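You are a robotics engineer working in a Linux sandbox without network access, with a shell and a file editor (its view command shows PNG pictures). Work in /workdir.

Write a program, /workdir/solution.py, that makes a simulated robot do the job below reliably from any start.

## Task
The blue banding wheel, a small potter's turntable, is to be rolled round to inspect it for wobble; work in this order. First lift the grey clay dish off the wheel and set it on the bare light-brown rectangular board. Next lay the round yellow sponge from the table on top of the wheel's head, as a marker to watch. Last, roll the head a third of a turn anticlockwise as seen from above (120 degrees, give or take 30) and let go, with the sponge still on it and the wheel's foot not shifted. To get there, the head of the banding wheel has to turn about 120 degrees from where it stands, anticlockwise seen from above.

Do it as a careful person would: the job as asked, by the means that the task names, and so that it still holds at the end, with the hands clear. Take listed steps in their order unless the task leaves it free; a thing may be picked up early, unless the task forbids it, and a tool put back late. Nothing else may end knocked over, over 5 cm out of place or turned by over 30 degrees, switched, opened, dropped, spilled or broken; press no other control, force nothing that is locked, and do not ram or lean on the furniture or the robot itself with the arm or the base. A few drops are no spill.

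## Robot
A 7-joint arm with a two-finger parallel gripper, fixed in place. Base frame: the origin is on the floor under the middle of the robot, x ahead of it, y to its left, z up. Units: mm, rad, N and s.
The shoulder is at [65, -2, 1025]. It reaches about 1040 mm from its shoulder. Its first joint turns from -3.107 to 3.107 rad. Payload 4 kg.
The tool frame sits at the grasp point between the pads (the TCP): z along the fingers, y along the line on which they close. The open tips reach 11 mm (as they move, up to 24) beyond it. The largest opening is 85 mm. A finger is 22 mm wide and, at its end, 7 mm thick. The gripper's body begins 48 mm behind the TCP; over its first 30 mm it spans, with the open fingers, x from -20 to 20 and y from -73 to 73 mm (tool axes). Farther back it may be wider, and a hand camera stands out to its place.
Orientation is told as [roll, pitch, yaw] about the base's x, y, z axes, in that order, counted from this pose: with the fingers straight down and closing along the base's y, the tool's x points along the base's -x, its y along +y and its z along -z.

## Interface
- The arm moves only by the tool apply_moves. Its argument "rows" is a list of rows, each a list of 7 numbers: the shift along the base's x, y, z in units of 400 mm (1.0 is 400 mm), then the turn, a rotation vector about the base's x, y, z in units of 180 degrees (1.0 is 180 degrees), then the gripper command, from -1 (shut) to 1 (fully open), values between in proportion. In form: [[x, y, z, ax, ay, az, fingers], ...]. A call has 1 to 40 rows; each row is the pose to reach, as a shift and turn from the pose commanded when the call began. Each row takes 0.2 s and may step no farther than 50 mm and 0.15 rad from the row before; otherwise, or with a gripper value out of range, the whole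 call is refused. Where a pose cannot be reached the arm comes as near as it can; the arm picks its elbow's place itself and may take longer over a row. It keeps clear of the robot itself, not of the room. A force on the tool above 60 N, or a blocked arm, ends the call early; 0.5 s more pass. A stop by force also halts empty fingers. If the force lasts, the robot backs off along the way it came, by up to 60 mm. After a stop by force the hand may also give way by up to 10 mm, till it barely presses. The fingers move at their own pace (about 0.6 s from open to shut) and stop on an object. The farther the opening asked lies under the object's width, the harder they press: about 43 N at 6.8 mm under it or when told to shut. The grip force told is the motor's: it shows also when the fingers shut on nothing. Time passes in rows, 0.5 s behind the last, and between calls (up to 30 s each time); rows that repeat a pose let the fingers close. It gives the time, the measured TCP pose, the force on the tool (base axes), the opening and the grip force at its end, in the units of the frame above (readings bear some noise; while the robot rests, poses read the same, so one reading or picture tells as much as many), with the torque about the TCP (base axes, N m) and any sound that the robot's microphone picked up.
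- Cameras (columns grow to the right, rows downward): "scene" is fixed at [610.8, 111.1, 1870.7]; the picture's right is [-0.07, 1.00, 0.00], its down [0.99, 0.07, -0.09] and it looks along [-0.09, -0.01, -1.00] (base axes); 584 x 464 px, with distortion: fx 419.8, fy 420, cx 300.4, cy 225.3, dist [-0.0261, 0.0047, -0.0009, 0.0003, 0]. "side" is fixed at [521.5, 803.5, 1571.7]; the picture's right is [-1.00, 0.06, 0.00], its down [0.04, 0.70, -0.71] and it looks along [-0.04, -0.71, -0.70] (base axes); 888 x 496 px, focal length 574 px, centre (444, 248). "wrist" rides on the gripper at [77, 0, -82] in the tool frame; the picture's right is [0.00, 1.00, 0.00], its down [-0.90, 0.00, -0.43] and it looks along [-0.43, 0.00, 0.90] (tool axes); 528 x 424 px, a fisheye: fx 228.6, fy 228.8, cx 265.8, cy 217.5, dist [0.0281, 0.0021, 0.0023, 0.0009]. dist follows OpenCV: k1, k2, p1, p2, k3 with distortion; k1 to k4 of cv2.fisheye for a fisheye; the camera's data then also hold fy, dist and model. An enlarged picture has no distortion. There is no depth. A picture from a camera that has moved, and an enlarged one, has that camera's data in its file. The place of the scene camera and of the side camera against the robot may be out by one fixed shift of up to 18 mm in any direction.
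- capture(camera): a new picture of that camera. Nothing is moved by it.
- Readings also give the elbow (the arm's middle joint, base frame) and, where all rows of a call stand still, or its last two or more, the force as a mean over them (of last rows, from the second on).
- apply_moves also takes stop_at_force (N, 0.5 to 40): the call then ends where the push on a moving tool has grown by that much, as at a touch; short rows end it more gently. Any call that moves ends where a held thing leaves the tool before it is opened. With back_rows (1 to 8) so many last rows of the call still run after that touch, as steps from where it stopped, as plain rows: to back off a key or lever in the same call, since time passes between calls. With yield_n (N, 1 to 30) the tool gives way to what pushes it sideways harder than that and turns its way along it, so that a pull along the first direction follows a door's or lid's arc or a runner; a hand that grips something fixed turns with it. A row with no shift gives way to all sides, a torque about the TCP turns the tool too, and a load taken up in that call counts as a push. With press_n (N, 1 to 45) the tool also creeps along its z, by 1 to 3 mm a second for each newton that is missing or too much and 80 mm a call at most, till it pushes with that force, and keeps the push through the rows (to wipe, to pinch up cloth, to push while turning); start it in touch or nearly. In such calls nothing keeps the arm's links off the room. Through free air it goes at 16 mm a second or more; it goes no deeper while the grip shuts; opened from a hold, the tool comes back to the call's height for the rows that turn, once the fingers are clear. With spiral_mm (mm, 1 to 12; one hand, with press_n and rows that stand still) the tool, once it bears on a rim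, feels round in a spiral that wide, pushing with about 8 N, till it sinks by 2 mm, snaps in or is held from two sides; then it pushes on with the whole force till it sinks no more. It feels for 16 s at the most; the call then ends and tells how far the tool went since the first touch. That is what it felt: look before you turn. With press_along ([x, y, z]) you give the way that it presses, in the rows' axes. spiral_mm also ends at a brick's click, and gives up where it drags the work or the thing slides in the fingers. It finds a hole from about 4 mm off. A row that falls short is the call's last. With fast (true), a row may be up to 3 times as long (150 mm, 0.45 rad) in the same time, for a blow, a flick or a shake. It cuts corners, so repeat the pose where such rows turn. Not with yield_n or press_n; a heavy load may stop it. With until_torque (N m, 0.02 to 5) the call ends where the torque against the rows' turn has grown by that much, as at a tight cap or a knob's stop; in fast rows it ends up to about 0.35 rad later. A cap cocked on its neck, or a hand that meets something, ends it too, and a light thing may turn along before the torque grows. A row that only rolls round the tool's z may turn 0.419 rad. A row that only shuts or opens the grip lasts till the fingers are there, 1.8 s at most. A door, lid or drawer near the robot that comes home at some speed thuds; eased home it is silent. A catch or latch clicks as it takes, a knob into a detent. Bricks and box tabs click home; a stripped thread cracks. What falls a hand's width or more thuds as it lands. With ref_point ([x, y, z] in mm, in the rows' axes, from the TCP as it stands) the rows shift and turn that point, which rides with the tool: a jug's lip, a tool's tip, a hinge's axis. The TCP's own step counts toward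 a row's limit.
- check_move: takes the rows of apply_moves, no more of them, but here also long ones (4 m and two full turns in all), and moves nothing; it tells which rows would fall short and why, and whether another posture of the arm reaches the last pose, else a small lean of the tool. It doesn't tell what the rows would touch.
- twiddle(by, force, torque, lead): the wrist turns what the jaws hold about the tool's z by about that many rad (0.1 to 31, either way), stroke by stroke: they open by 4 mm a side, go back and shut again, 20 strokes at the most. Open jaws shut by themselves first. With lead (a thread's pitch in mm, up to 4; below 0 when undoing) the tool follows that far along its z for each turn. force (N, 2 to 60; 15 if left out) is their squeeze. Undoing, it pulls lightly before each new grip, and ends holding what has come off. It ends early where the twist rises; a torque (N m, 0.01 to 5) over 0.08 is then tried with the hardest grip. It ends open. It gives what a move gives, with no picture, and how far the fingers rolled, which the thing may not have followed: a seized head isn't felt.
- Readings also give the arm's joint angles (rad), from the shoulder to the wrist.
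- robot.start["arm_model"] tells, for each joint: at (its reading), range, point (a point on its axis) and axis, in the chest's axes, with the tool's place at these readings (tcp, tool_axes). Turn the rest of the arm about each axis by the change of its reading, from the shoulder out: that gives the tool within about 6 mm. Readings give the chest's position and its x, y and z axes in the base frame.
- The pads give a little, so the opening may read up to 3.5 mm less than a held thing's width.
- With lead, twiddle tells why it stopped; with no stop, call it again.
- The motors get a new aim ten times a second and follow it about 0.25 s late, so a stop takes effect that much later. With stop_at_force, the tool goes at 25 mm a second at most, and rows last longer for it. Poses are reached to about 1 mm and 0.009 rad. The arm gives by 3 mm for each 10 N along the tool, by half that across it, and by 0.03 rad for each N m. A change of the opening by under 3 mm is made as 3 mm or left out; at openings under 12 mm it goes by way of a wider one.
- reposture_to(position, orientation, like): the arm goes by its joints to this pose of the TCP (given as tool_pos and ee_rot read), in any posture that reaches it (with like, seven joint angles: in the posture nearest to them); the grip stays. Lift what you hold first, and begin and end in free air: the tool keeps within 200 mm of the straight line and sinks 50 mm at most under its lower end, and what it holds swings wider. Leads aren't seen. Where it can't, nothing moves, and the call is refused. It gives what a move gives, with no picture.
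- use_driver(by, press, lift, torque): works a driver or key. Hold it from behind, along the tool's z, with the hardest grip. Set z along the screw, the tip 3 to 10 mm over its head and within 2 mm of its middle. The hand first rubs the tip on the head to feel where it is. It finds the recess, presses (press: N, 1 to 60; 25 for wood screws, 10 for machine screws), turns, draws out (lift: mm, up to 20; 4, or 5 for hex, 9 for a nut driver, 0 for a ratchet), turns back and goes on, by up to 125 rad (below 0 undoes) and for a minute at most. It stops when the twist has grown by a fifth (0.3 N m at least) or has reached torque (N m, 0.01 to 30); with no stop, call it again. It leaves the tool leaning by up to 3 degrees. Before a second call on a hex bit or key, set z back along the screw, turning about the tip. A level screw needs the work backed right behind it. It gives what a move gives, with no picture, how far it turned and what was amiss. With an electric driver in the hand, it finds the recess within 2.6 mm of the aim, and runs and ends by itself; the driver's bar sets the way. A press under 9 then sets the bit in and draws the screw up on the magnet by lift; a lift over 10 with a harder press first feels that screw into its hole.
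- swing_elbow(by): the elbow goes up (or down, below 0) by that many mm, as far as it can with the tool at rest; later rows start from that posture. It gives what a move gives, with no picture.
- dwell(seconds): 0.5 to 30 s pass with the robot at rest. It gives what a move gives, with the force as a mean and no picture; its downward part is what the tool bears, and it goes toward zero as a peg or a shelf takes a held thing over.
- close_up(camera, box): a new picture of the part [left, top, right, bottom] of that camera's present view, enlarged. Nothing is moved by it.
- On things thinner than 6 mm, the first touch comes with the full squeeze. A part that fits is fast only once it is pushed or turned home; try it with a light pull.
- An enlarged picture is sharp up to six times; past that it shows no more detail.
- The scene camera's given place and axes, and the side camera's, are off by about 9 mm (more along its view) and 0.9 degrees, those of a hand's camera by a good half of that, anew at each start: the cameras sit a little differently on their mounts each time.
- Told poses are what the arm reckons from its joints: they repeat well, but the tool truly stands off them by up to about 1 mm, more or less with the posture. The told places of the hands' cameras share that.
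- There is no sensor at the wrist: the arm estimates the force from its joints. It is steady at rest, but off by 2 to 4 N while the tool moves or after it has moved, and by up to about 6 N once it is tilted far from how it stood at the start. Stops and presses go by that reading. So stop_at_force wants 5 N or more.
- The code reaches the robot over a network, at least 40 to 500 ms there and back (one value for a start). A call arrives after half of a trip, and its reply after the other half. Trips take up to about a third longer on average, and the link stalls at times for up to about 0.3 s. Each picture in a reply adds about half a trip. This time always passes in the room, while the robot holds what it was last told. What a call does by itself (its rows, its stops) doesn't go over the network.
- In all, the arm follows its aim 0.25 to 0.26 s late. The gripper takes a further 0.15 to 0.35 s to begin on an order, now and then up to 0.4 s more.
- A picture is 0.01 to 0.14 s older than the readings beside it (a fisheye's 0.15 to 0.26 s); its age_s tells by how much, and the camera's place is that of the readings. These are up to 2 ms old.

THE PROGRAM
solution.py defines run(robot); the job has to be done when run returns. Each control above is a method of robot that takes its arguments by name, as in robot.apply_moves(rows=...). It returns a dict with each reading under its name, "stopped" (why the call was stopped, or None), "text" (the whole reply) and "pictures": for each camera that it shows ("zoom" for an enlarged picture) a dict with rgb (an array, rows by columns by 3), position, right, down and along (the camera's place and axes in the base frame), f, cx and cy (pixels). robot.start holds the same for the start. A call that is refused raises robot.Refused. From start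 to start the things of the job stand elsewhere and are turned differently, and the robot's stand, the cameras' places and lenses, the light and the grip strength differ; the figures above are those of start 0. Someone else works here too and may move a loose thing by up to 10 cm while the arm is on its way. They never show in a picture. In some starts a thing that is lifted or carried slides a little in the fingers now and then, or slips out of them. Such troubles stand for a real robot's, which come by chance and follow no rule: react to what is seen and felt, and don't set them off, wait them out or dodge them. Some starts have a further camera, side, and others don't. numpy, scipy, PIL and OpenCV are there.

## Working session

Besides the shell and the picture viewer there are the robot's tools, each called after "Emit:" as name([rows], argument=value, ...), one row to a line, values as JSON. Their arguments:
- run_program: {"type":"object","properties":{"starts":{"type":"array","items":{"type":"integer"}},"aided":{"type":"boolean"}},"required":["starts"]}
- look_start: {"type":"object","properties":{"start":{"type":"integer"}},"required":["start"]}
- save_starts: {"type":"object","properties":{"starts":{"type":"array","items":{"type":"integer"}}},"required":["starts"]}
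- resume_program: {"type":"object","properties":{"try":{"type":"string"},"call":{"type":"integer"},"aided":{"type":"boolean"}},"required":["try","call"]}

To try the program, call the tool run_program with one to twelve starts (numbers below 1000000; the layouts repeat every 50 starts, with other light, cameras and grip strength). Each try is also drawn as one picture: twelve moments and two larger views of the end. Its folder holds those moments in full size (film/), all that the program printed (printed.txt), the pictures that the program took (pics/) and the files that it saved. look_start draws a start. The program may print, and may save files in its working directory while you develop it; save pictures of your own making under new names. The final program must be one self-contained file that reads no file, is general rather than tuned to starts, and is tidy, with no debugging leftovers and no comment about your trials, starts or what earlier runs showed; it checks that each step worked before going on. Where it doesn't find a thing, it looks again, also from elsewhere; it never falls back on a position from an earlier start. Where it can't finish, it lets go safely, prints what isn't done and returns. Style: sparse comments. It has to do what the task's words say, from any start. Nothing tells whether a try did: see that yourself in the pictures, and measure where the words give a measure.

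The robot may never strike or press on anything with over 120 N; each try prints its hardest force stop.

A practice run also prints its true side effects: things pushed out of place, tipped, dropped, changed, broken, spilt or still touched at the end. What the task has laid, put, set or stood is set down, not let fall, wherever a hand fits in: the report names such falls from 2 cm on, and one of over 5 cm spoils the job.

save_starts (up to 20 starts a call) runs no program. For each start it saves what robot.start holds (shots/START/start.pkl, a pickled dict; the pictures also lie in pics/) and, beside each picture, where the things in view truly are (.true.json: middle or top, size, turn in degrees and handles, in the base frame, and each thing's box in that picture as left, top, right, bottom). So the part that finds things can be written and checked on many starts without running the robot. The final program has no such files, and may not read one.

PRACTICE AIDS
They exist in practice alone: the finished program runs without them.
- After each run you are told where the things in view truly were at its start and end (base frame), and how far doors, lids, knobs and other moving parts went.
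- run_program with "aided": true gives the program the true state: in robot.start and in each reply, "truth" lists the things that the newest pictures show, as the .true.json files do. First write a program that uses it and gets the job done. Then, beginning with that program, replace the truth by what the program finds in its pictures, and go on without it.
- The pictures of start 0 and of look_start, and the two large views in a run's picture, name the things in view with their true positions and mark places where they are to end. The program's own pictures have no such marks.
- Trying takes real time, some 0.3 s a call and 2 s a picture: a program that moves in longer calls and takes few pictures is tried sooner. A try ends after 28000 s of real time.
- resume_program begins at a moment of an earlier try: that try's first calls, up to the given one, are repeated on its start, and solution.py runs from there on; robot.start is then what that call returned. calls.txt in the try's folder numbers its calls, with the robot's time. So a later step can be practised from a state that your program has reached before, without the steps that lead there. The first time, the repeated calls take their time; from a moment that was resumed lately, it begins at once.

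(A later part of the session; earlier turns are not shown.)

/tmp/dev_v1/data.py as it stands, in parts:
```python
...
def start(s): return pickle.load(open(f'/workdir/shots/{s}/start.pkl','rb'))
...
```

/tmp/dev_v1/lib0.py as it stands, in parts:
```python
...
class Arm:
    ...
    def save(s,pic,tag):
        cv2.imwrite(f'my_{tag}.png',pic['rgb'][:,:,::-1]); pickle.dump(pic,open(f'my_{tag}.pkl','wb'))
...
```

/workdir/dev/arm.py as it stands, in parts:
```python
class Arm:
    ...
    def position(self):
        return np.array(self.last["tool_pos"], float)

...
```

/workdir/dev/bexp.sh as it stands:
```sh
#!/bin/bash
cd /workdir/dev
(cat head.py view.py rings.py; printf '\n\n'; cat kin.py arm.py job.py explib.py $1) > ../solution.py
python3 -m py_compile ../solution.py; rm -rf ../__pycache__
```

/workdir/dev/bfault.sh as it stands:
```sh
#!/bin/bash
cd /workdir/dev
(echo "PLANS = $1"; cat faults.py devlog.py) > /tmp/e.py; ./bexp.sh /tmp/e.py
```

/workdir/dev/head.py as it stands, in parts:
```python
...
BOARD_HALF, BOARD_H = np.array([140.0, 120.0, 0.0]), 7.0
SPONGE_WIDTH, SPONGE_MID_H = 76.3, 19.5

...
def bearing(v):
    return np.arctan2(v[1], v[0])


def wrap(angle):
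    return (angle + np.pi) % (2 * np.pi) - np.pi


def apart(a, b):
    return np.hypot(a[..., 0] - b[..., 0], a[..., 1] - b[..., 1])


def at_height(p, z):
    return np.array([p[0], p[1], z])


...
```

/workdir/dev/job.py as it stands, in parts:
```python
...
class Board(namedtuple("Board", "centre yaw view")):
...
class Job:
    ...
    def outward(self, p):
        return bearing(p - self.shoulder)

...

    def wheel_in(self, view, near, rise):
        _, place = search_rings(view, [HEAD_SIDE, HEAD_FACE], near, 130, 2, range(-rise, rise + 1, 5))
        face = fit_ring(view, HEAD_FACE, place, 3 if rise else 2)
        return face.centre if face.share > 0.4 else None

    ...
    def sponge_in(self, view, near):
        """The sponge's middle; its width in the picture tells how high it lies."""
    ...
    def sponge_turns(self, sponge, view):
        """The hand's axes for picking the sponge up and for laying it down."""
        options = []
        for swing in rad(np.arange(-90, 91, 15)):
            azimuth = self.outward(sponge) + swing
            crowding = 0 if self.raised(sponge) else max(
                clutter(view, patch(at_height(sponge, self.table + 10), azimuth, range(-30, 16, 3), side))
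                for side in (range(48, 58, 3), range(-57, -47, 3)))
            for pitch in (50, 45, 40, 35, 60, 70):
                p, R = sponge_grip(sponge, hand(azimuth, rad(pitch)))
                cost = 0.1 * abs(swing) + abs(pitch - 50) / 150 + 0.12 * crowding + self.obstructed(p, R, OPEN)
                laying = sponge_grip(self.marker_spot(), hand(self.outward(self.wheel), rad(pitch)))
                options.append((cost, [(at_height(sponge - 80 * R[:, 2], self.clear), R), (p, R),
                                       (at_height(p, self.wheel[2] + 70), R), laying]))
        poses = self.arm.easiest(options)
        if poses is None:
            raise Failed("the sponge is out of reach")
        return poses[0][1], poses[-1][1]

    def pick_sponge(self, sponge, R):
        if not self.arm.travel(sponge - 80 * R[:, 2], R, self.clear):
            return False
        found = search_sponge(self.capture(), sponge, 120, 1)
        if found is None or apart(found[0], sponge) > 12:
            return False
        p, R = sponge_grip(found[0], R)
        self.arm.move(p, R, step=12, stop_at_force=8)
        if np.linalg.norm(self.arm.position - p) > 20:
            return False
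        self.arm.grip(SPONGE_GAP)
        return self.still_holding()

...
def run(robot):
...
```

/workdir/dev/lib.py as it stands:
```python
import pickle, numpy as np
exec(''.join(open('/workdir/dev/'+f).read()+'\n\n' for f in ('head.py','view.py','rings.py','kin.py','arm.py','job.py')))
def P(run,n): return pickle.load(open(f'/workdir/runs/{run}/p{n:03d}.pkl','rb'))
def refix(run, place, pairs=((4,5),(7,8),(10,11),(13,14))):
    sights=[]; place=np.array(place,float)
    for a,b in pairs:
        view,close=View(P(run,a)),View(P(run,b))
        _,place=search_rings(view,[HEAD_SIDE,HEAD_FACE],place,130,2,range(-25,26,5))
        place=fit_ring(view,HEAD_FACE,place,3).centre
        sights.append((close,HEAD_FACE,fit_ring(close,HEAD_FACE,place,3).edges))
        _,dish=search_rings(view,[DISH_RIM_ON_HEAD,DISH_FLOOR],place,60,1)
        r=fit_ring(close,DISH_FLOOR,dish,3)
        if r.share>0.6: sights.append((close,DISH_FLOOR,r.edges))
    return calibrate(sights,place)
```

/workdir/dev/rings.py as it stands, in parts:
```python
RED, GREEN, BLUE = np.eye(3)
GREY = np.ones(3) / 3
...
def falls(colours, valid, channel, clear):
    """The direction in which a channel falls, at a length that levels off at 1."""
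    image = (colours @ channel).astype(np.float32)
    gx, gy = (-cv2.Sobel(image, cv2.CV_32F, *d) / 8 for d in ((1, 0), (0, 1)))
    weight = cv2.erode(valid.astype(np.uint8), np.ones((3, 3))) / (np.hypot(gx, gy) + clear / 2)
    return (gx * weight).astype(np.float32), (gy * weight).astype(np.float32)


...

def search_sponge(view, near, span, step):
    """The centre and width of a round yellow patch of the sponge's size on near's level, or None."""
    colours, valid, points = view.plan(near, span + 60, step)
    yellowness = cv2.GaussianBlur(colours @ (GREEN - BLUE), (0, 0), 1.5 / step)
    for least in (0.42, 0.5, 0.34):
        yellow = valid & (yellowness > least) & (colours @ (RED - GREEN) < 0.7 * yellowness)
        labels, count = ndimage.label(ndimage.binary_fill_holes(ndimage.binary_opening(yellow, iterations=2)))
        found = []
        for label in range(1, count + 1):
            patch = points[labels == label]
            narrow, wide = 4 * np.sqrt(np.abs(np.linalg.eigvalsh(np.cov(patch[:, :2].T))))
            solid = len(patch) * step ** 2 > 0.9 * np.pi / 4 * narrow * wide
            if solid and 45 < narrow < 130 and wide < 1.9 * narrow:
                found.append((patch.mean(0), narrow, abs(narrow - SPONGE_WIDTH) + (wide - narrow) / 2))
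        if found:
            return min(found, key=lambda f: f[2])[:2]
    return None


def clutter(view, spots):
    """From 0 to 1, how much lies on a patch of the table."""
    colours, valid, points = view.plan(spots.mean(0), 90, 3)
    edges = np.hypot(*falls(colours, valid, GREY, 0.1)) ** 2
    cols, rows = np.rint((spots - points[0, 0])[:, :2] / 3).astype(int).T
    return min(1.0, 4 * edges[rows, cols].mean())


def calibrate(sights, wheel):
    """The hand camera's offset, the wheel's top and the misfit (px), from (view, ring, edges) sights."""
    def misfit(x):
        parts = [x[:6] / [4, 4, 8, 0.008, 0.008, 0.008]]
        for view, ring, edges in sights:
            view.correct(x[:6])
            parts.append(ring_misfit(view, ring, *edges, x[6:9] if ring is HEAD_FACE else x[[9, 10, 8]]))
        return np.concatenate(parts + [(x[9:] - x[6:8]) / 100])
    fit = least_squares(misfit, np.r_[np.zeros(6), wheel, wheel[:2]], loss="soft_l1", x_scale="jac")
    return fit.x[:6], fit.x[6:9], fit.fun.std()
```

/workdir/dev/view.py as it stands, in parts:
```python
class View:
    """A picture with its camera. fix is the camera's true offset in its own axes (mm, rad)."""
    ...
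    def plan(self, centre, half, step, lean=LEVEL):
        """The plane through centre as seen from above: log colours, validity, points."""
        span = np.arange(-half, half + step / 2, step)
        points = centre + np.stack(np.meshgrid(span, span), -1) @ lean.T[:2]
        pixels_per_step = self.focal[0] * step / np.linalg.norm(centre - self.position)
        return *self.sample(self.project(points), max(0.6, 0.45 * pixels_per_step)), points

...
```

View /tmp/sp.png

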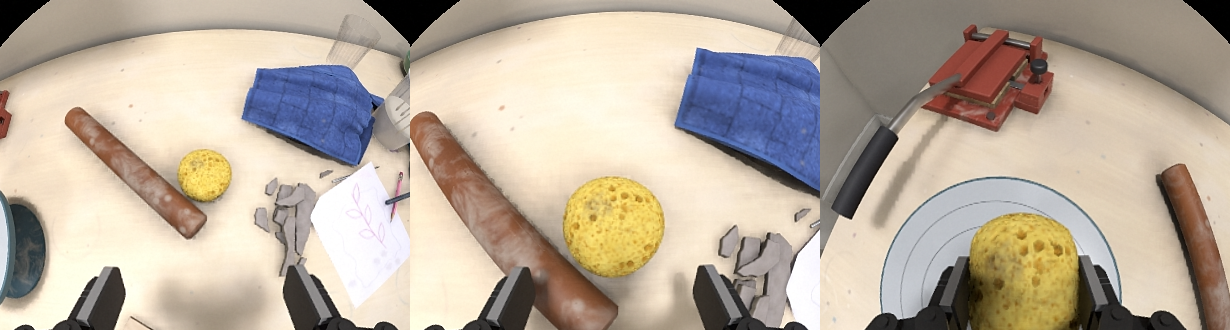

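```bash
cd /workdir/dev && cp -r /workdir/dev /tmp/dev_v2 && python3 - <<'E'
s=open('rings.py').read()
a=s.index("def search_sponge("); b=s.index("def calibrate(")
s=s[:a]+'''def search_sponge(view, near, span, step):
    """The centre and width of a round yellow patch of the sponge's size on near's level, or None."""
    colours, valid, points = view.plan(near, span + 60, step)
    if not valid.any():
        return None
    colours = cv2.GaussianBlur(colours - np.median(colours[valid], 0), (0, 0), 1.5 / step)
    yellowness, redness = colours @ (GREEN - BLUE), colours @ (RED - GREEN)
    # The stained underside is only half as yellow as the top.
    for least in (0.34, 0.26, 0.42, 0.17):
        yellow = valid & (yellowness > least) & (np.abs(redness - 0.15 * yellowness) < 0.45 * yellowness)
        labels, count = ndimage.label(ndimage.binary_fill_holes(ndimage.binary_opening(yellow, iterations=2)))
        found = []
        for patch in (labels == label for label in range(1, count + 1)):
            narrow, wide = 4 * np.sqrt(np.abs(np.linalg.eigvalsh(np.cov(points[patch][:, :2].T))))
            solid = patch.sum() * step ** 2 > 0.9 * np.pi / 4 * narrow * wide
            if solid and 45 < narrow < 130 and wide < 1.9 * narrow and np.median(yellowness[patch]) > 1.4 * least:
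                found.append((points[patch].mean(0), narrow, abs(narrow - SPONGE_WIDTH) + (wide - narrow) / 2))
        if found:
            return min(found, key=lambda f: f[2])[:2]
    return None


def clutter(view, spots, solid=0.0):
    """How much lies on a patch of the table: up to 1 for edges, and up to solid more for dark things."""
    colours, valid, points = view.plan(spots.mean(0), 150, 3)
    edges = np.hypot(*falls(colours, valid, GREY, 0.1)) ** 2
    dark = valid & (colours @ GREY < np.percentile(colours @ GREY, 70) - 0.55)
    cols, rows = np.rint((spots - points[0, 0])[:, :2] / 3).astype(int).T
    return min(1.0, 4 * edges[rows, cols].mean()) + solid * dark[rows, cols].mean()


'''+s[b:]
open('rings.py','w').write(s)
E
cat > t19.py <<'E'
from lib import *
import glob,re,collections,json
np.set_printoptions(precision=1,suppress=True)
res=collections.defaultdict(list)
for d in sorted(glob.glob('/workdir/runs/01[5678]_*')):
    t=open(d+'/log.txt').read().splitlines(); run=d.split('/')[-1]
    W=None
    for i,l in enumerate(t):
        m=re.match(r'\s+calibrate -> \((\[.*?\])',l)
        if m: fix=np.array(eval(m.group(1))); W=1
        m=re.match(r"(\d+) capture \{'camera': '(\w+)'",l)
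        if not(m and W): continue
        blk=[]
        for x in t[i+1:]:
            if x[0]!=' ': break
            blk.append(x)
        S=[np.array(eval(re.search(r'\[.*?\]',x).group(0))) for x in blk if 'T round sponge' in x]
        old=[x for x in blk if 'search_sponge' in x]
        cam=m.group(2)
        if cam=='wrist' and not(old and S): continue
        v=View(P(run,int(m.group(1))),np.r_[fix[:3],0,0,0] if cam=='wrist' else np.zeros(6))
        if cam=='wrist': f=search_sponge(v,S[0]+[10,10,1.5],150,1)
        else: f=search_sponge(v,np.array([552,-3,799.5]),680,3)
        if f is None: res[cam,'none'].append((run,m.group(1),bool(S),bool(old) and 'None' not in old[0]))
        elif S and apart(f[0],S[0])<35+60*(S[0][2]>820): res[cam,'ok'].append((apart(f[0],S[0]),f[1], float(re.search(r', ([\d.]+)\)',old[0]).group(1)) if old and 'None' not in old[0] else np.nan))
        else: res[cam,'false'].append((run,m.group(1),f[0].round().tolist(),round(f[1]),S and S[0].tolist()))
for k,v in res.items():
    print(k,len(v), (np.nanmean(v,0),np.nanstd(v,0),np.nanmin(v,0),np.nanmax(v,0)) if k[1]=='ok' else v[:12])
E
time python3 t19.py
```

```text
('scene', 'ok') 93 (array([15.8, 75.2, 75.2]), array([7.7, 2.5, 1.2]), array([ 2.4, 53.3, 71.8]), array([33.3, 77.9, 77. ]))
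('wrist', 'ok') 188 (array([ 3.3, 76. , 75.7]), array([1.7, 2.2, 4.4]), array([ 0.1, 62.1, 48.3]), array([ 9.7, 83. , 79.5]))
('side', 'ok') 14 (array([11.7, 77.1, 69.2]), array([7.1, 5.4, 0. ]), array([ 2.9, 58.4, 69.2]), array([23.9, 82.1, 69.2]))
('scene', 'false') 2 [('015_start65', '15', [812.0, -53.0, 800.0], 77, [781.0, -70.0, 798.0]), ('015_start65', '42', [813.0, -53.0, 800.0], 77, [781.0, -70.0, 798.0])]
('scene', 'none') 3 [('016_start103', '15', True, False), ('018_start152', '16', True, False), ('018_start153', '80', True, False)]
('wrist', 'none') 3 [('017_start114', '61', True, False), ('017_start115', '62', True, False), ('018_start153', '79', True, False)]
('side', 'none') 1 [('018_start150', '17', True, False)]
real	0m23.249s
user	0m18.639s
sys	0m3.286s
```

```bash
cd /workdir/dev && cat > t20.py <<'E'
from lib import *
import glob,re,collections,json
np.set_printoptions(precision=1,suppress=True)
res=collections.defaultdict(list)
class A: pass
for d in sorted(glob.glob('/workdir/runs/01[5678]_*')):
    t=open(d+'/log.txt').read().splitlines(); run=d.split('/')[-1]
    W=None
    for i,l in enumerate(t):
        m=re.match(r'\s+calibrate -> \((\[.*?\]), (\[.*?\])',l)
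        if m: fix=np.array(eval(m.group(1))); W=np.array(eval(m.group(2)))
        m=re.match(r"(\d+) capture \{'camera': 'wrist'",l)
        if not(m and W is not None): continue
        blk=[]
        for x in t[i+1:]:
            if x[0]!=' ': break
            blk.append(x)
        S=[np.array(eval(re.search(r'\[.*?\]',x).group(0))) for x in blk if 'T round sponge' in x]
        old=[x for x in blk if 'search_sponge' in x]
        if not(old and S and any('sponge_in' in x for x in blk)): continue
        v=View(P(run,int(m.group(1))),np.r_[fix[:3],0,0,0])
        z=W[2]+19.5-100*(S[0][2]<850)
        f=search_sponge(v,at_height(S[0],z),150,1)
        if f is None: continue
        dz=(v.position[2]-z)*(1-SPONGE_WIDTH/f[1])
        res['head' if S[0][2]>850 else 'table'].append((f[1],dz))
        if abs(dz)>7: print(run,m.group(1),S[0],round(f[1],1),round(dz,1),old[0][-12:])
for k,v in res.items(): print(k,len(v),np.percentile(v,[0,10,50,90,100],axis=0).T)
E
python3 t20.py
```

```text
018_start151 80 [842. 129. 798.] 70.6 -26.2 .78], 48.30)
018_start157 79 [746. 234. 798.] 62.1 -72.2 onge -> None
table 62 [[ 62.1  75.2  75.7  76.7  77.2]
 [-72.2  -4.3  -2.3   1.6   3.7]]
head 74 [[74.1 75.2 75.6 76.1 76.5]
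 [-6.7 -3.5 -2.  -0.5  0.5]]
```

```bash
cd /workdir/dev && sed -i 's/SPONGE_MID_H = 76.3/SPONGE_MID_H = 75.8/' head.py && python3 - <<'E'
s=open('job.py').read()
s=s.replace('''                clutter(view, patch(at_height(sponge, self.table + 10), azimuth, range(-30, 16, 3), side))
                for side in (range(48, 58, 3), range(-57, -47, 3)))''','''                clutter(view, patch(sponge, azimuth, range(-30, 16, 3), side * np.arange(48, 61, 3)), solid=3)
                for side in (1, -1))''')
open('job.py','w').write(s)
E
cat > t21.py <<'E'
from lib import *
import glob,re,collections,json
from PIL import Image
np.set_printoptions(precision=1,suppress=True)
tiles=[]
class Rb: pass
for d in sorted(glob.glob('/workdir/runs/01[68]_*')):
    t=open(d+'/log.txt').read().splitlines(); run=d.split('/')[-1]
    r=Rb(); r.start=pickle.load(open(f'/workdir/shots/{int(run[9:])%50}/start.pkl','rb')); job=Job(r); W=None; k=0
    for i,l in enumerate(t):
        m=re.match(r'\s+calibrate -> \((\[.*?\]), (\[.*?\])',l)
        if m: fix=np.array(eval(m.group(1))); W=np.array(eval(m.group(2)))
        m=re.match(r"(\d+) capture \{'camera': 'wrist'",l)
        if not(m and W is not None): continue
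        blk=[]
        for x in t[i+1:]:
            if x[0]!=' ': break
            blk.append(x)
        S=[np.array(eval(re.search(r'\[.*?\]',x).group(0))) for x in blk if 'T round sponge' in x]
        if not(S and S[0][2]<850 and any('sponge_in' in x for x in blk)) or any('wheel_in' in x for x in blk): continue
        k+=1
        if run[:3]=='018' and k!=2: continue
        v=View(P(run,int(m.group(1))),np.r_[fix[:3],0,0,0]); job.wheel=W; job.board=Board(np.array([400,0,787.]),0,None)
        sp=job.sponge_in(v,S[0]+[0,0,1.5])
        R,_=job.sponge_turns(sp,v); az=bearing(R[:,2])
        print(run,sp,'swing',round(np.degrees(wrap(az-job.outward(sp)))),'pitch',round(np.degrees(np.arcsin(-R[2,2]))),end=' | ')
        col,valid,pts=v.plan(sp,120,1); im=np.clip(np.exp(col)-8,0,255).astype(np.uint8).copy()
        for side in(1,-1):
            for q in patch(sp,az,range(-30,16,3),side*np.arange(48,61,3)): cv2.circle(im,tuple(np.rint((q-pts[0,0])[:2]).astype(int).tolist()),0,(255,0,255))
        cv2.putText(im,run[9:],(5,20),0,0.6,(0,0,0)); tiles.append(im)
while len(tiles)%5: tiles.append(tiles[0]*0)
Image.fromarray(np.vstack([np.hstack(tiles[i:i+5]) for i in range(0,len(tiles),5)])).save('/tmp/sp.png')
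E
python3 t21.py
```

```text
016_start100 [ 883.9 -121.   798.2] swing 0 pitch 50 | 016_start101 [829.  -71.3 798.4] swing 0 pitch 50 | 016_start102 [836.2 -16.8 799.1] swing 0 pitch 50 | 016_start103 [ 889.9 -115.4  798.7] swing 0 pitch 50 | 016_start104 [782.8 -22.7 798.9] swing 0 pitch 50 | 016_start105 [ 835.3 -119.4  798.5] swing 0 pitch 50 | 016_start106 [831.5 -22.  798.4] swing 0 pitch 50 | 016_start107 [877.6 -71.8 798.1] swing 0 pitch 50 | 016_start108 [ 832.7 -170.1  798.7] swing 15 pitch 50 | 016_start109 [780.6 -67.9 799.5] swing 0 pitch 50 | 016_start119 [ 884.7 -123.5  797.6] swing 15 pitch 50 | 016_start69 [ 883.3 -116.4  799.1] swing 0 pitch 50 | 018_start150 [782.7 189.2 798.5] swing -60 pitch 50 | 018_start151 [844.4 128.8 798.8] swing 0 pitch 50 | 018_start152 [831.8 176.6 798.3] swing -30 pitch 50 | 018_start153 [753.3 161.2 798. ] swing 45 pitch 50 | 018_start154 [621.9 278.9 798.7] swing 75 pitch 50 | 018_start155 [822.8 -43.4 797.8] swing -30 pitch 50 | 018_start156 [769.7 204.4 798.3] swing -15 pitch 50 | 018_start157 [745.9 234.1 799.5] swing 30 pitch 50 | 
```

View /tmp/sp.png

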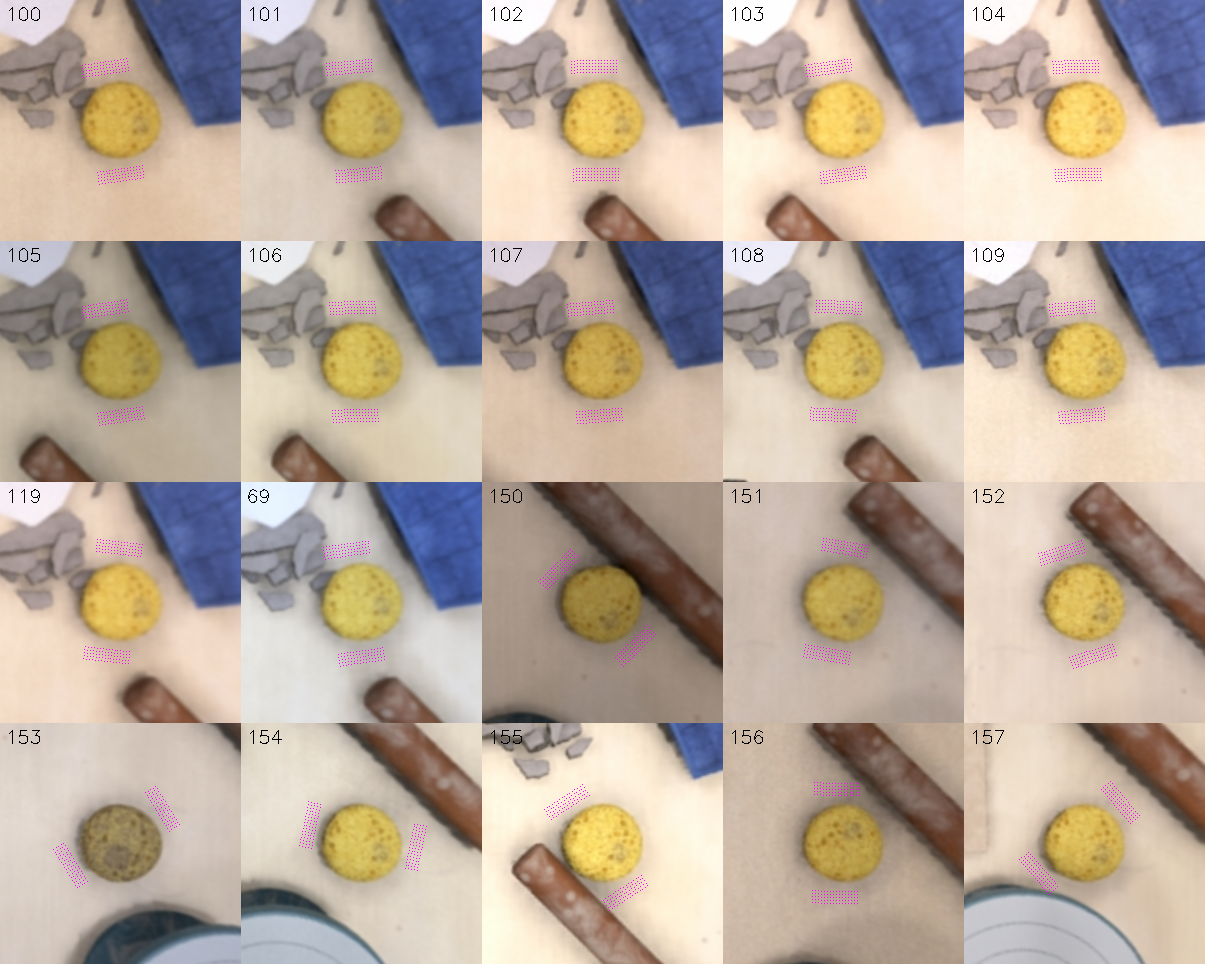

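```bash
cd /workdir/dev && sed -i 's/patch(sponge, azimuth, range(-30, 16, 3), side \* np.arange(48, 61, 3)), solid=3/patch(sponge, azimuth, range(-42, 28, 3), side * np.arange(48, 67, 3)), solid=5/' job.py && python3 t21.py; echo; cd ../runs; for s in 156 157 153; do echo == $s; sed -n '/lift_dish/,/sponge_in/p' 018_start$s/log.txt | grep "search_board\|T clay\|T spare\|inspect_dish\|pick_dish\|set_dish\|capture" | sed 's/capture {.camera.: //' | uniq | cut -c1-90 | tr -s ' ' | tr '\n' ';' | sed 's/arr(3, 3), View//g'; echo; done
```

```text
016_start100 [ 883.9 -121.   798.2] swing 0 pitch 50 | 016_start101 [829.  -71.3 798.4] swing 0 pitch 50 | 016_start102 [836.2 -16.8 799.1] swing 0 pitch 50 | 016_start103 [ 889.9 -115.4  798.7] swing 0 pitch 50 | 016_start104 [782.8 -22.7 798.9] swing 0 pitch 50 | 016_start105 [ 835.3 -119.4  798.5] swing 0 pitch 50 | 016_start106 [831.5 -22.  798.4] swing 0 pitch 50 | 016_start107 [877.6 -71.8 798.1] swing 0 pitch 50 | 016_start108 [ 832.7 -170.1  798.7] swing 0 pitch 50 | 016_start109 [780.6 -67.9 799.5] swing 0 pitch 50 | 016_start119 [ 884.7 -123.5  797.6] swing 0 pitch 50 | 016_start69 [ 883.3 -116.4  799.1] swing 0 pitch 50 | 018_start150 [782.7 189.2 798.5] swing -60 pitch 50 | 018_start151 [844.4 128.8 798.8] swing -15 pitch 50 | 018_start152 [831.8 176.6 798.3] swing -45 pitch 50 | 018_start153 [753.3 161.2 798. ] swing 45 pitch 50 | 018_start154 [621.9 278.9 798.7] swing 75 pitch 50 | 018_start155 [822.8 -43.4 797.8] swing -45 pitch 50 | 018_start156 [769.7 204.4 798.3] swing -15 pitch 50 | 018_start157 [745.9 234.1 799.5] swing -45 pitch 50 | 
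== 156
38 'wrist'}; T clay dish [533.0, 361.0, 797.0] 5; T spare board [401.0, 290.0, 783.0] 0; T clay dish [533.0, 361.0, 797.0] 5; T spare board [401.0, 290.0, 783.0] 0;41 'wrist'}; T clay dish [533.0, 361.0, 797.0] 5; T spare board [401.0, 290.0, 783.0] 0; T clay dish [533.0, 361.0, 797.0] 5; T spare board [401.0, 290.0, 783.0] 0; ** inspect_dish -> ([532.15, 361.78, 783.42], ); search_board -> (0.53, [398.1, 291.19, 785.82], 2.34);46 'wrist'}; T clay dish [533.0, 361.0, 797.0] 5; T spare board [401.0, 290.0, 783.0] 0; ** pick_dish -> True;54 'wrist'}; T clay dish [397.0, 297.0, 849.0] 5; T spare board [401.0, 290.0, 783.0] 0; search_board -> (0.46, [406.1, 259.19, 785.82], 0.73); ** set_dish_down -> True;64 'wrist'}; T clay dish [407.0, 261.0, 799.0] 0; T spare board [401.0, 290.0, 783.0] 0; T clay dish [407.0, 261.0, 799.0] 0; T spare board [401.0, 290.0, 783.0] 0; ** inspect_dish -> ([407.08, 261.87, 785.82], ); search_board -> (0.78, [402.1, 291.19, 785.82], 2.37);66 'scene'}; T clay dish [407.0, 261.0, 799.0] 0; T spare board [401.0, 290.0, 783.0] 0;68 'wrist'}; T clay dish [407.0, 261.0, 799.0] 0; T spare board [401.0, 290.0, 783.0] 0;
== 157
39 'wrist'}; T clay dish [549.0, 167.0, 799.0] 0; T spare board [508.0, 128.0, 783.0] 0; T clay dish [549.0, 167.0, 799.0] 0; T spare board [508.0, 128.0, 783.0] 0; ** inspect_dish -> ([549.13, 167.83, 787.0], ); search_board -> (0.61, [510.6, 127.79, 787.0], 3.11);44 'wrist'}; T clay dish [549.0, 167.0, 799.0] 0; T spare board [508.0, 128.0, 783.0] 0; ** pick_dish -> True;52 'wrist'}; T clay dish [513.0, 133.0, 852.0] 5; T spare board [508.0, 128.0, 783.0] 0; search_board -> (0.41, [518.6, 123.79, 787.0], 0.03);53 'scene'}; T clay dish [513.0, 133.0, 852.0] 5; T spare board [508.0, 128.0, 783.0] 0; search_board -> (0.76, [494.6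, 147.79, 787.0], 3.11); ** set_dish_down -> True;62 'wrist'}; T clay dish [496.0, 149.0, 799.0] 0; T spare board [508.0, 128.0, 783.0] 0; T clay dish [496.0, 149.0, 799.0] 0; T spare board [508.0, 128.0, 783.0] 0; ** inspect_dish -> ([496.1, 150.23, 787.0], ); search_board -> (0.84, [510.6, 131.79, 787.0], 3.11);64 'scene'}; T clay dish [496.0, 149.0, 799.0] 0; T spare board [508.0, 128.0, 783.0] 0;66 'wrist'}; T clay dish [496.0, 149.0, 799.0] 0; T spare board [508.0, 128.0, 783.0] 0;
== 153
39 'wrist'}; T clay dish [532.0, 100.0, 799.0] 0; T spare board [446.0, 73.0, 783.0] 0; T clay dish [532.0, 100.0, 799.0] 0; T spare board [446.0, 73.0, 783.0] 0; ** inspect_dish -> ([533.06, 99.82, 785.48], ); search_board -> (0.49, [446.9, 77.8, 785.48], 1.75);44 'wrist'}; T clay dish [532.0, 100.0, 799.0] 0; T spare board [446.0, 73.0, 783.0] 0; ** pick_dish -> True;52 'wrist'}; T clay dish [448.0, 71.0, 847.0] 6; T spare board [446.0, 73.0, 783.0] 0; search_board -> (0.25, [410.9, 81.8, 785.48], 0.66);53 'scene'}; T clay dish [448.0, 71.0, 847.0] 6; T spare board [446.0, 73.0, 783.0] 0; search_board -> (0.65, [450.9, 61.8, 785.48], 1.78); ** set_dish_down -> True;62 'wrist'}; T clay dish [451.0, 57.0, 799.0] 0; T spare board [446.0, 73.0, 783.0] 0; T clay dish [451.0, 57.0, 799.0] 0; T spare board [446.0, 73.0, 783.0] 0; ** inspect_dish -> ([452.85, 57.35, 785.48], ); search_board -> (0.71, [446.9, 73.8, 785.48], 1.78);64 'scene'}; T clay dish [451.0, 57.0, 799.0] 0; T spare board [446.0, 73.0, 783.0] 0;66 'wrist'}; T clay dish [451.0, 57.0, 799.0] 0; T spare board [446.0, 73.0, 783.0] 0;
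```

```bash
cd /workdir/dev && ./bfault.sh "[{'dropsponge':0.2,'dropdish':0.5},{'dropsponge':0.3,'dropdish':0.9},{'dropsponge':0.8,'dropdish':0.62},{'dropsponge':0.95,'dropdish':2.5},{'dropsponge':0.35,'dropdish':0.75},{'dropsponge':0.6,'dropdish':2.1},{'dropsponge':0.88,'dropdish':0.3}]"
```

```text
(no output)
```

Emit:
run_program(starts=[153,155,158,159,160,161,162,163,164], aided=true)

```text
start 153: the program ran to its end; ended at 254 s after 123 calls; force stops 0; side effects: rolling pin was pushed out of place; picture: runs/019_start153/film.png
truly, at the start (base frame, mm): clay dish middle [799.0, 315.0, 892.0], turned -90.0 degrees; spare board middle [446.0, 73.0, 783.0], turned 101.0 degrees; round sponge middle [881.0, -120.0, 798.0]; banding wheel top [799.0, 315.0, 880.0], turned -90.0 degrees; head of the banding wheel middle [799.0, 315.0, 871.0], turned to -0.0 degrees (shut 0.0, open 360.0)
truly, at the end (base frame, mm): clay dish middle [448.0, 60.0, 799.0], turned -92.0 degrees; spare board middle [446.0, 73.0, 783.0], turned 101.0 degrees; round sponge middle [796.0, 346.0, 898.0]; banding wheel top [799.0, 315.0, 880.0], turned 29.0 degrees; head of the banding wheel middle [799.0, 315.0, 871.0], turned to 119.0 degrees (shut 0.0, open 360.0); banding wheel middle [799.0, 315.0, 811.0], turned -90.0 degrees; rolling pin middle [959.0, 48.0, 801.0], turned 53.0 degrees; lever of the tile press middle [1007.0, 495.0, 834.0], turned to -0.0 degrees (shut 0.0, open 88.0); lifting knob of the tile press middle [1050.0, 466.0, 809.0], slid to -0.0 (shut 0.0, open 10.0)
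truly, parts that move: head of the banding wheel turns from 0 (shut) to 360 (open) degrees: -0 at the start, -1.9 to 120.7 on the way, 119 at the end; lever of the tile press turns from 0 (shut) to 88 (open) degrees: -0 at the start, -0 to -0 on the way, -0 at the end; lifting knob of the tile press slides from 0 (shut) to 10 (open) mm: -0 at the start, -0 to -0 on the way, -0 at the end
{'dropsponge': 0.6, 'dropdish': 2.1}
The head has turned by 119 degrees.
calls 123

start 155: the program ran to its end; ended at 238 s after 105 calls; force stops 0; side effects: none; picture: runs/019_start155/film.png
truly, at the start (base frame, mm): clay dish middle [725.0, 315.0, 892.0], turned -90.0 degrees; spare board middle [442.0, 58.0, 783.0], turned 148.0 degrees; round sponge middle [831.0, -120.0, 798.0]; banding wheel top [725.0, 315.0, 880.0], turned -90.0 degrees; head of the banding wheel middle [725.0, 315.0, 871.0], turned to -0.0 degrees (shut 0.0, open 360.0)
truly, at the end (base frame, mm): clay dish middle [441.0, 57.0, 799.0], turned -93.0 degrees; spare board middle [439.0, 54.0, 783.0], turned 147.0 degrees; round sponge middle [729.0, 342.0, 898.0]; banding wheel top [725.0, 315.0, 880.0], turned 26.0 degrees; head of the banding wheel middle [725.0, 315.0, 871.0], turned to 115.6 degrees (shut 0.0, open 360.0); banding wheel middle [725.0, 315.0, 811.0], turned -90.0 degrees; rolling pin middle [848.0, 74.0, 801.0], turned 44.0 degrees; lever of the tile press middle [957.0, 495.0, 834.0], turned to -0.0 degrees (shut 0.0, open 88.0)
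truly, parts that move: head of the banding wheel turns from 0 (shut) to 360 (open) degrees: -0 at the start, -2.8 to 117.7 on the way, 115.6 at the end; lever of the tile press turns from 0 (shut) to 88 (open) degrees: -0 at the start, -0 to -0 on the way, -0 at the end; lifting knob of the tile press slides from 0 (shut) to 10 (open) mm: -0 at the start, -0 to -0 on the way, -0 at the end
{'dropsponge': 0.2, 'dropdish': 0.5}
The head has turned by 114 degrees.
calls 105

start 158: the program ran to its end; ended at 259 s after 106 calls; force stops 0; side effects: none; picture: runs/019_start158/film.png
truly, at the start (base frame, mm): clay dish middle [829.0, 265.0, 892.0], turned -90.0 degrees; spare board middle [443.0, -39.0, 783.0], turned -8.0 degrees; round sponge middle [831.0, -170.0, 798.0]; banding wheel top [829.0, 265.0, 880.0], turned -90.0 degrees; head of the banding wheel middle [829.0, 265.0, 871.0], turned to -0.0 degrees (shut 0.0, open 360.0)
truly, at the end (base frame, mm): clay dish middle [435.0, -45.0, 799.0], turned -66.0 degrees; spare board middle [443.0, -39.0, 783.0], turned -8.0 degrees; round sponge middle [834.0, 290.0, 898.0]; banding wheel top [829.0, 265.0, 880.0], turned 25.0 degrees; head of the banding wheel middle [829.0, 265.0, 871.0], turned to 114.9 degrees (shut 0.0, open 360.0); banding wheel middle [829.0, 265.0, 811.0], turned -90.0 degrees; lever of the tile press middle [957.0, 445.0, 834.0], turned to -0.0 degrees (shut 0.0, open 88.0); rolling pin middle [953.0, 22.0, 801.0], turned 44.0 degrees; lifting knob of the tile press middle [1000.0, 416.0, 809.0], slid to -0.0 (shut 0.0, open 10.0)
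truly, parts that move: head of the banding wheel turns from 0 (shut) to 360 (open) degrees: -0 at the start, -0 to 119.6 on the way, 114.9 at the end; lever of the tile press turns from 0 (shut) to 88 (open) degrees: -0 at the start, -0 to -0 on the way, -0 at the end; lifting knob of the tile press slides from 0 (shut) to 10 (open) mm: -0 at the start, -0 to -0 on the way, -0 at the end
{'dropsponge': 0.95, 'dropdish': 2.5}
The head has turned by 111 degrees.
calls 106

start 159: the program ran to its end; ended at 242 s after 105 calls; force stops 0; side effects: none; picture: runs/019_start159/film.png
truly, at the start (base frame, mm): clay dish middle [525.0, 365.0, 892.0], turned -90.0 degrees; spare board middle [343.0, -84.0, 783.0], turned -74.0 degrees; round sponge middle [781.0, -70.0, 798.0]; banding wheel top [525.0, 365.0, 880.0], turned -90.0 degrees; head of the banding wheel middle [525.0, 365.0, 871.0], turned to -0.0 degrees (shut 0.0, open 360.0)
truly, at the end (base frame, mm): clay dish middle [349.0, -98.0, 799.0], turned -129.0 degrees; spare board middle [343.0, -84.0, 783.0], turned -74.0 degrees; round sponge middle [521.0, 391.0, 898.0]; banding wheel top [525.0, 365.0, 880.0], turned 32.0 degrees; head of the banding wheel middle [525.0, 365.0, 871.0], turned to 122.5 degrees (shut 0.0, open 360.0); banding wheel middle [525.0, 365.0, 811.0], turned -90.0 degrees; rolling pin middle [649.0, 122.0, 801.0], turned 44.0 degrees
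truly, parts that move: head of the banding wheel turns from 0 (shut) to 360 (open) degrees: -0 at the start, -0 to 123.6 on the way, 122.5 at the end; lever of the tile press turns from 0 (shut) to 88 (open) degrees: -0 at the start, -0 to -0 on the way, -0 at the end; lifting knob of the tile press slides from 0 (shut) to 10 (open) mm: -0 at the start, -0 to -0 on the way, -0 at the end
{'dropsponge': 0.2, 'dropdish': 0.5}
The head has turned by 113 degrees.
calls 105

start 160: the program ran to its end; ended at 234 s after 104 calls; force stops 0; side effects: none; picture: runs/019_start160/film.png
truly, at the start (base frame, mm): clay dish middle [650.0, 390.0, 892.0], turned -90.0 degrees; spare board middle [419.0, 2.0, 783.0], turned -155.0 degrees; round sponge middle [831.0, -120.0, 798.0]; banding wheel top [650.0, 390.0, 880.0], turned -90.0 degrees; head of the banding wheel middle [650.0, 390.0, 871.0], turned to -0.0 degrees (shut 0.0, open 360.0)
truly, at the end (base frame, mm): clay dish middle [413.0, 24.0, 799.0], turned -124.0 degrees; spare board middle [419.0, 2.0, 783.0], turned -155.0 degrees; round sponge middle [645.0, 416.0, 898.0]; banding wheel top [650.0, 390.0, 880.0], turned 30.0 degrees; head of the banding wheel middle [650.0, 390.0, 871.0], turned to 119.6 degrees (shut 0.0, open 360.0); banding wheel middle [650.0, 390.0, 811.0], turned -90.0 degrees; rolling pin middle [772.0, 149.0, 801.0], turned 44.0 degrees
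truly, parts that move: head of the banding wheel turns from 0 (shut) to 360 (open) degrees: -0 at the start, -0.1 to 120.9 on the way, 119.6 at the end; lever of the tile press turns from 0 (shut) to 88 (open) degrees: -0 at the start, -0 to -0 on the way, -0 at the end; lifting knob of the tile press slides from 0 (shut) to 10 (open) mm: -0 at the start, -0 to -0 on the way, -0 at the end
{'dropsponge': 0.3, 'dropdish': 0.9}
The head has turned by 116 degrees.
calls 104

start 161: the program ran to its end; ended at 241 s after 105 calls; force stops 0; side effects: none; picture: runs/019_start161/film.png
truly, at the start (base frame, mm): clay dish middle [825.0, 365.0, 892.0], turned -90.0 degrees; spare board middle [484.0, 114.0, 783.0], turned 51.0 degrees; round sponge middle [831.0, -70.0, 798.0]; banding wheel top [825.0, 365.0, 880.0], turned -90.0 degrees; head of the banding wheel middle [825.0, 365.0, 871.0], turned to -0.0 degrees (shut 0.0, open 360.0)
truly, at the end (base frame, mm): clay dish middle [493.0, 117.0, 799.0], turned -90.0 degrees; spare board middle [484.0, 114.0, 783.0], turned 51.0 degrees; round sponge middle [826.0, 393.0, 898.0]; banding wheel top [825.0, 365.0, 880.0], turned 32.0 degrees; head of the banding wheel middle [825.0, 365.0, 871.0], turned to 121.6 degrees (shut 0.0, open 360.0); banding wheel middle [825.0, 365.0, 811.0], turned -90.0 degrees; lever of the tile press middle [957.0, 545.0, 834.0], turned to -0.0 degrees (shut 0.0, open 88.0); rolling pin middle [949.0, 122.0, 801.0], turned 44.0 degrees; lifting knob of the tile press middle [1000.0, 516.0, 809.0], slid to -0.0 (shut 0.0, open 10.0)
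truly, parts that move: head of the banding wheel turns from 0 (shut) to 360 (open) degrees: -0 at the start, -0.4 to 122.2 on the way, 121.6 at the end; lever of the tile press turns from 0 (shut) to 88 (open) degrees: -0 at the start, -0 to -0 on the way, -0 at the end; lifting knob of the tile press slides from 0 (shut) to 10 (open) mm: -0 at the start, -0 to -0 on the way, -0 at the end
{'dropsponge': 0.8, 'dropdish': 0.62}
The head has turned by 118 degrees.
calls 105

start 162: the program ran to its end; ended at 261 s after 109 calls; force stops 0; side effects: none; picture: runs/019_start162/film.png
truly, at the start (base frame, mm): clay dish middle [700.0, 429.0, 892.0], turned -90.0 degrees; spare board middle [445.0, -58.0, 783.0], turned -116.0 degrees; round sponge middle [881.0, -70.0, 798.0]; banding wheel top [700.0, 429.0, 880.0], turned -90.0 degrees; head of the banding wheel middle [700.0, 429.0, 871.0], turned to -0.0 degrees (shut 0.0, open 360.0)
truly, at the end (base frame, mm): clay dish middle [453.0, -47.0, 799.0], turned -99.0 degrees; spare board middle [445.0, -58.0, 783.0], turned -116.0 degrees; round sponge middle [699.0, 456.0, 898.0]; banding wheel top [700.0, 429.0, 880.0], turned 31.0 degrees; head of the banding wheel middle [700.0, 429.0, 871.0], turned to 120.7 degrees (shut 0.0, open 360.0); banding wheel middle [700.0, 429.0, 811.0], turned -90.0 degrees; rolling pin middle [826.0, 184.0, 801.0], turned 44.0 degrees
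truly, parts that move: head of the banding wheel turns from 0 (shut) to 360 (open) degrees: -0 at the start, -0 to 121.9 on the way, 120.7 at the end; lever of the tile press turns from 0 (shut) to 88 (open) degrees: -0 at the start, -0 to -0 on the way, -0 at the end; lifting knob of the tile press slides from 0 (shut) to 10 (open) mm: -0 at the start, -0 to -0 on the way, -0 at the end
{'dropsponge': 0.6, 'dropdish': 2.1}
The head has turned by 117 degrees.
calls 109

start 163: the program ran to its end; ended at 272 s after 122 calls; force stops 0; side effects: rolling pin was pushed out of place; picture: runs/019_start163/film.png
truly, at the start (base frame, mm): clay dish middle [728.0, 315.0, 892.0], turned -90.0 degrees; spare board middle [370.0, 206.0, 783.0], turned 5.0 degrees; round sponge middle [781.0, -120.0, 798.0]; banding wheel top [728.0, 315.0, 880.0], turned -90.0 degrees; head of the banding wheel middle [728.0, 315.0, 871.0], turned to -0.0 degrees (shut 0.0, open 360.0)
truly, at the end (base frame, mm): clay dish middle [384.0, 196.0, 799.0], turned -145.0 degrees; spare board middle [362.0, 205.0, 783.0], turned 8.0 degrees; round sponge middle [731.0, 344.0, 898.0]; banding wheel top [728.0, 315.0, 880.0], turned 26.0 degrees; head of the banding wheel middle [728.0, 315.0, 871.0], turned to 116.2 degrees (shut 0.0, open 360.0); banding wheel middle [728.0, 315.0, 811.0], turned -90.0 degrees; rolling pin middle [870.0, 54.0, 801.0], turned 46.0 degrees; lever of the tile press middle [907.0, 495.0, 834.0], turned to -0.0 degrees (shut 0.0, open 88.0); lifting knob of the tile press middle [950.0, 466.0, 809.0], slid to -0.0 (shut 0.0, open 10.0)
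truly, parts that move: head of the banding wheel turns from 0 (shut) to 360 (open) degrees: -0 at the start, -2.4 to 117 on the way, 116.2 at the end; lever of the tile press turns from 0 (shut) to 88 (open) degrees: -0 at the start, -0 to -0 on the way, -0 at the end; lifting knob of the tile press slides from 0 (shut) to 10 (open) mm: -0 at the start, -0 to -0 on the way, -0 at the end
{'dropsponge': 0.8, 'dropdish': 0.62}
The head has turned by 115 degrees.
calls 122

start 164: the program ran to its end; ended at 245 s after 122 calls; force stops 0; side effects: none; picture: runs/019_start164/film.png
truly, at the start (base frame, mm): clay dish middle [691.0, 365.0, 892.0], turned -90.0 degrees; spare board middle [424.0, -51.0, 783.0], turned 167.0 degrees; round sponge middle [831.0, -70.0, 798.0]; banding wheel top [691.0, 365.0, 880.0], turned -90.0 degrees; head of the banding wheel middle [691.0, 365.0, 871.0], turned to -0.0 degrees (shut 0.0, open 360.0)
truly, at the end (base frame, mm): clay dish middle [421.0, -49.0, 799.0], turned -104.0 degrees; spare board middle [424.0, -51.0, 783.0], turned 167.0 degrees; round sponge middle [691.0, 389.0, 898.0]; banding wheel top [691.0, 365.0, 880.0], turned 27.0 degrees; head of the banding wheel middle [691.0, 365.0, 871.0], turned to 117.2 degrees (shut 0.0, open 360.0); banding wheel middle [691.0, 365.0, 811.0], turned -90.0 degrees; rolling pin middle [815.0, 122.0, 801.0], turned 44.0 degrees
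truly, parts that move: head of the banding wheel turns from 0 (shut) to 360 (open) degrees: -0 at the start, -0 to 119.7 on the way, 117.2 at the end; lever of the tile press turns from 0 (shut) to 88 (open) degrees: -0 at the start, -0 to -0 on the way, -0 at the end; lifting knob of the tile press slides from 0 (shut) to 10 (open) mm: -0 at the start, -0 to -0 on the way, -0 at the end
{'dropsponge': 0.88, 'dropdish': 0.3}
STOP 49 stopped in row 8: the held thing left the tool; the commanded pose is now the measured one
The head has turned by 112 degrees.
calls 122
```

```bash
cd /workdir/runs; for s in 153 163; do echo == $s; sed -n '/pick_sponge/,/roll_head/p' 019_start$s/log.txt | grep "T round\|\*\* sponge_in\|\*\* pick_sp\|lay_sp\|stop_at_force': 8\|search_sponge" | sed 's/ q \[[^]]*\]//; s/apply_moves.*8} t//' | uniq | cut -c1-130 | tr -s ' ' | head -24; done; cd ../dev; python3 - <<'E'
from lib import *
from PIL import Image
import re
rows=[]
for run in ('019_start153','019_start163'):
    t=open(f'/workdir/runs/{run}/log.txt').read()
    t=t[t.index('pick_sponge'):]
    ns=[int(n) for n in re.findall(r"(\d+) capture \{'camera': 'wrist",t)][1:5]
    print(ns)
    rows.append(np.hstack([P(run,n)['rgb'][40:320,110:420] for n in ns]))
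Image.fromarray(np.vstack(rows)).save('/tmp/sp.png')
E
```

```text
== 153
 ** pick_sponge -> True
 T round sponge [909.0, 113.0, 811.0] 
 search_sponge -> ([860.96, 159.22, 898.08], 54.69)
 ** sponge_in -> [912.33, 111.61, 810.4]
 T round sponge [909.0, 113.0, 811.0] 
 search_sponge -> ([914.06, 112.1, 810.4], 70.56)
 ** sponge_in -> [918.83, 112.77, 798.08]
 T round sponge [909.0, 113.0, 811.0] 
 search_sponge -> ([918.38, 110.86, 798.08], 73.11)
103 214.3 [914.0, 110.1, 803.8] [-0.004, 0.703, -3.004] F [0.1, -0.3, -0.1] gap 85.1 0.1 
 ** pick_sponge -> True
 T round sponge [829.0, 303.0, 938.0] 
108 224.3 [817.2, 298.0, 905.2] [0.002, 0.696, -2.735] F [-0.9, -0.1, 1.7] gap 53.2 4.6 
 ** lay_sponge -> True
 T round sponge [827.0, 302.0, 898.0] 
 search_sponge -> ([830.34, 303.87, 898.08], 75.31)
 ** sponge_in -> [830.34, 303.87, 898.08]
== 163
 ** pick_sponge -> True
 T round sponge [847.0, 115.0, 815.0] 
 search_sponge -> ([799.54, 153.87, 899.08], 59.27)
 ** sponge_in -> [840.62, 119.99, 831.97]
 T round sponge [847.0, 115.0, 815.0] 
 search_sponge -> ([844.29, 112.95, 831.97], 53.99)
 ** sponge_in -> [856.49, 114.17, 799.08]
 T round sponge [847.0, 115.0, 815.0] 
 search_sponge -> ([853.85, 108.15, 799.08], 67.31)
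86 205.3 [850.3, 110.6, 805.5] [0.007, 0.697, 2.499] F [-0.8, 0.2, 2.2] gap 85.0 0.1 
 ** pick_sponge -> True
 T round sponge [753.0, 300.0, 952.0] 
91 216.3 [746.7, 296.0, 906.2] [0.005, 0.696, -2.695] F [2.2, 0.1, 3.7] gap 54.2 4.9 
 ** lay_sponge -> True
 T round sponge [773.0, 311.0, 898.0] 
 search_sponge -> ([773.81, 310.28, 899.08], 75.18)
 ** sponge_in -> [773.81, 310.28, 899.08]
 T round sponge [773.0, 311.0, 898.0] 
 search_sponge -> ([773.51, 310.55, 899.08], 74.84)
 ** sponge_in -> [773.51, 310.55, 899.08]
 T round sponge [773.0, 311.0, 898.0] 
 search_sponge -> ([773.27, 310.27, 899.08], 75.06)
102 232.6 [769.1, 308.2, 905.5] [-0.005, 0.7, -2.731] F [1.2, -1.1, 2.5] gap 85.0 0.0 
 ** pick_sponge -> True
[99, 102, 107, 113]
[82, 85, 90, 96]
```

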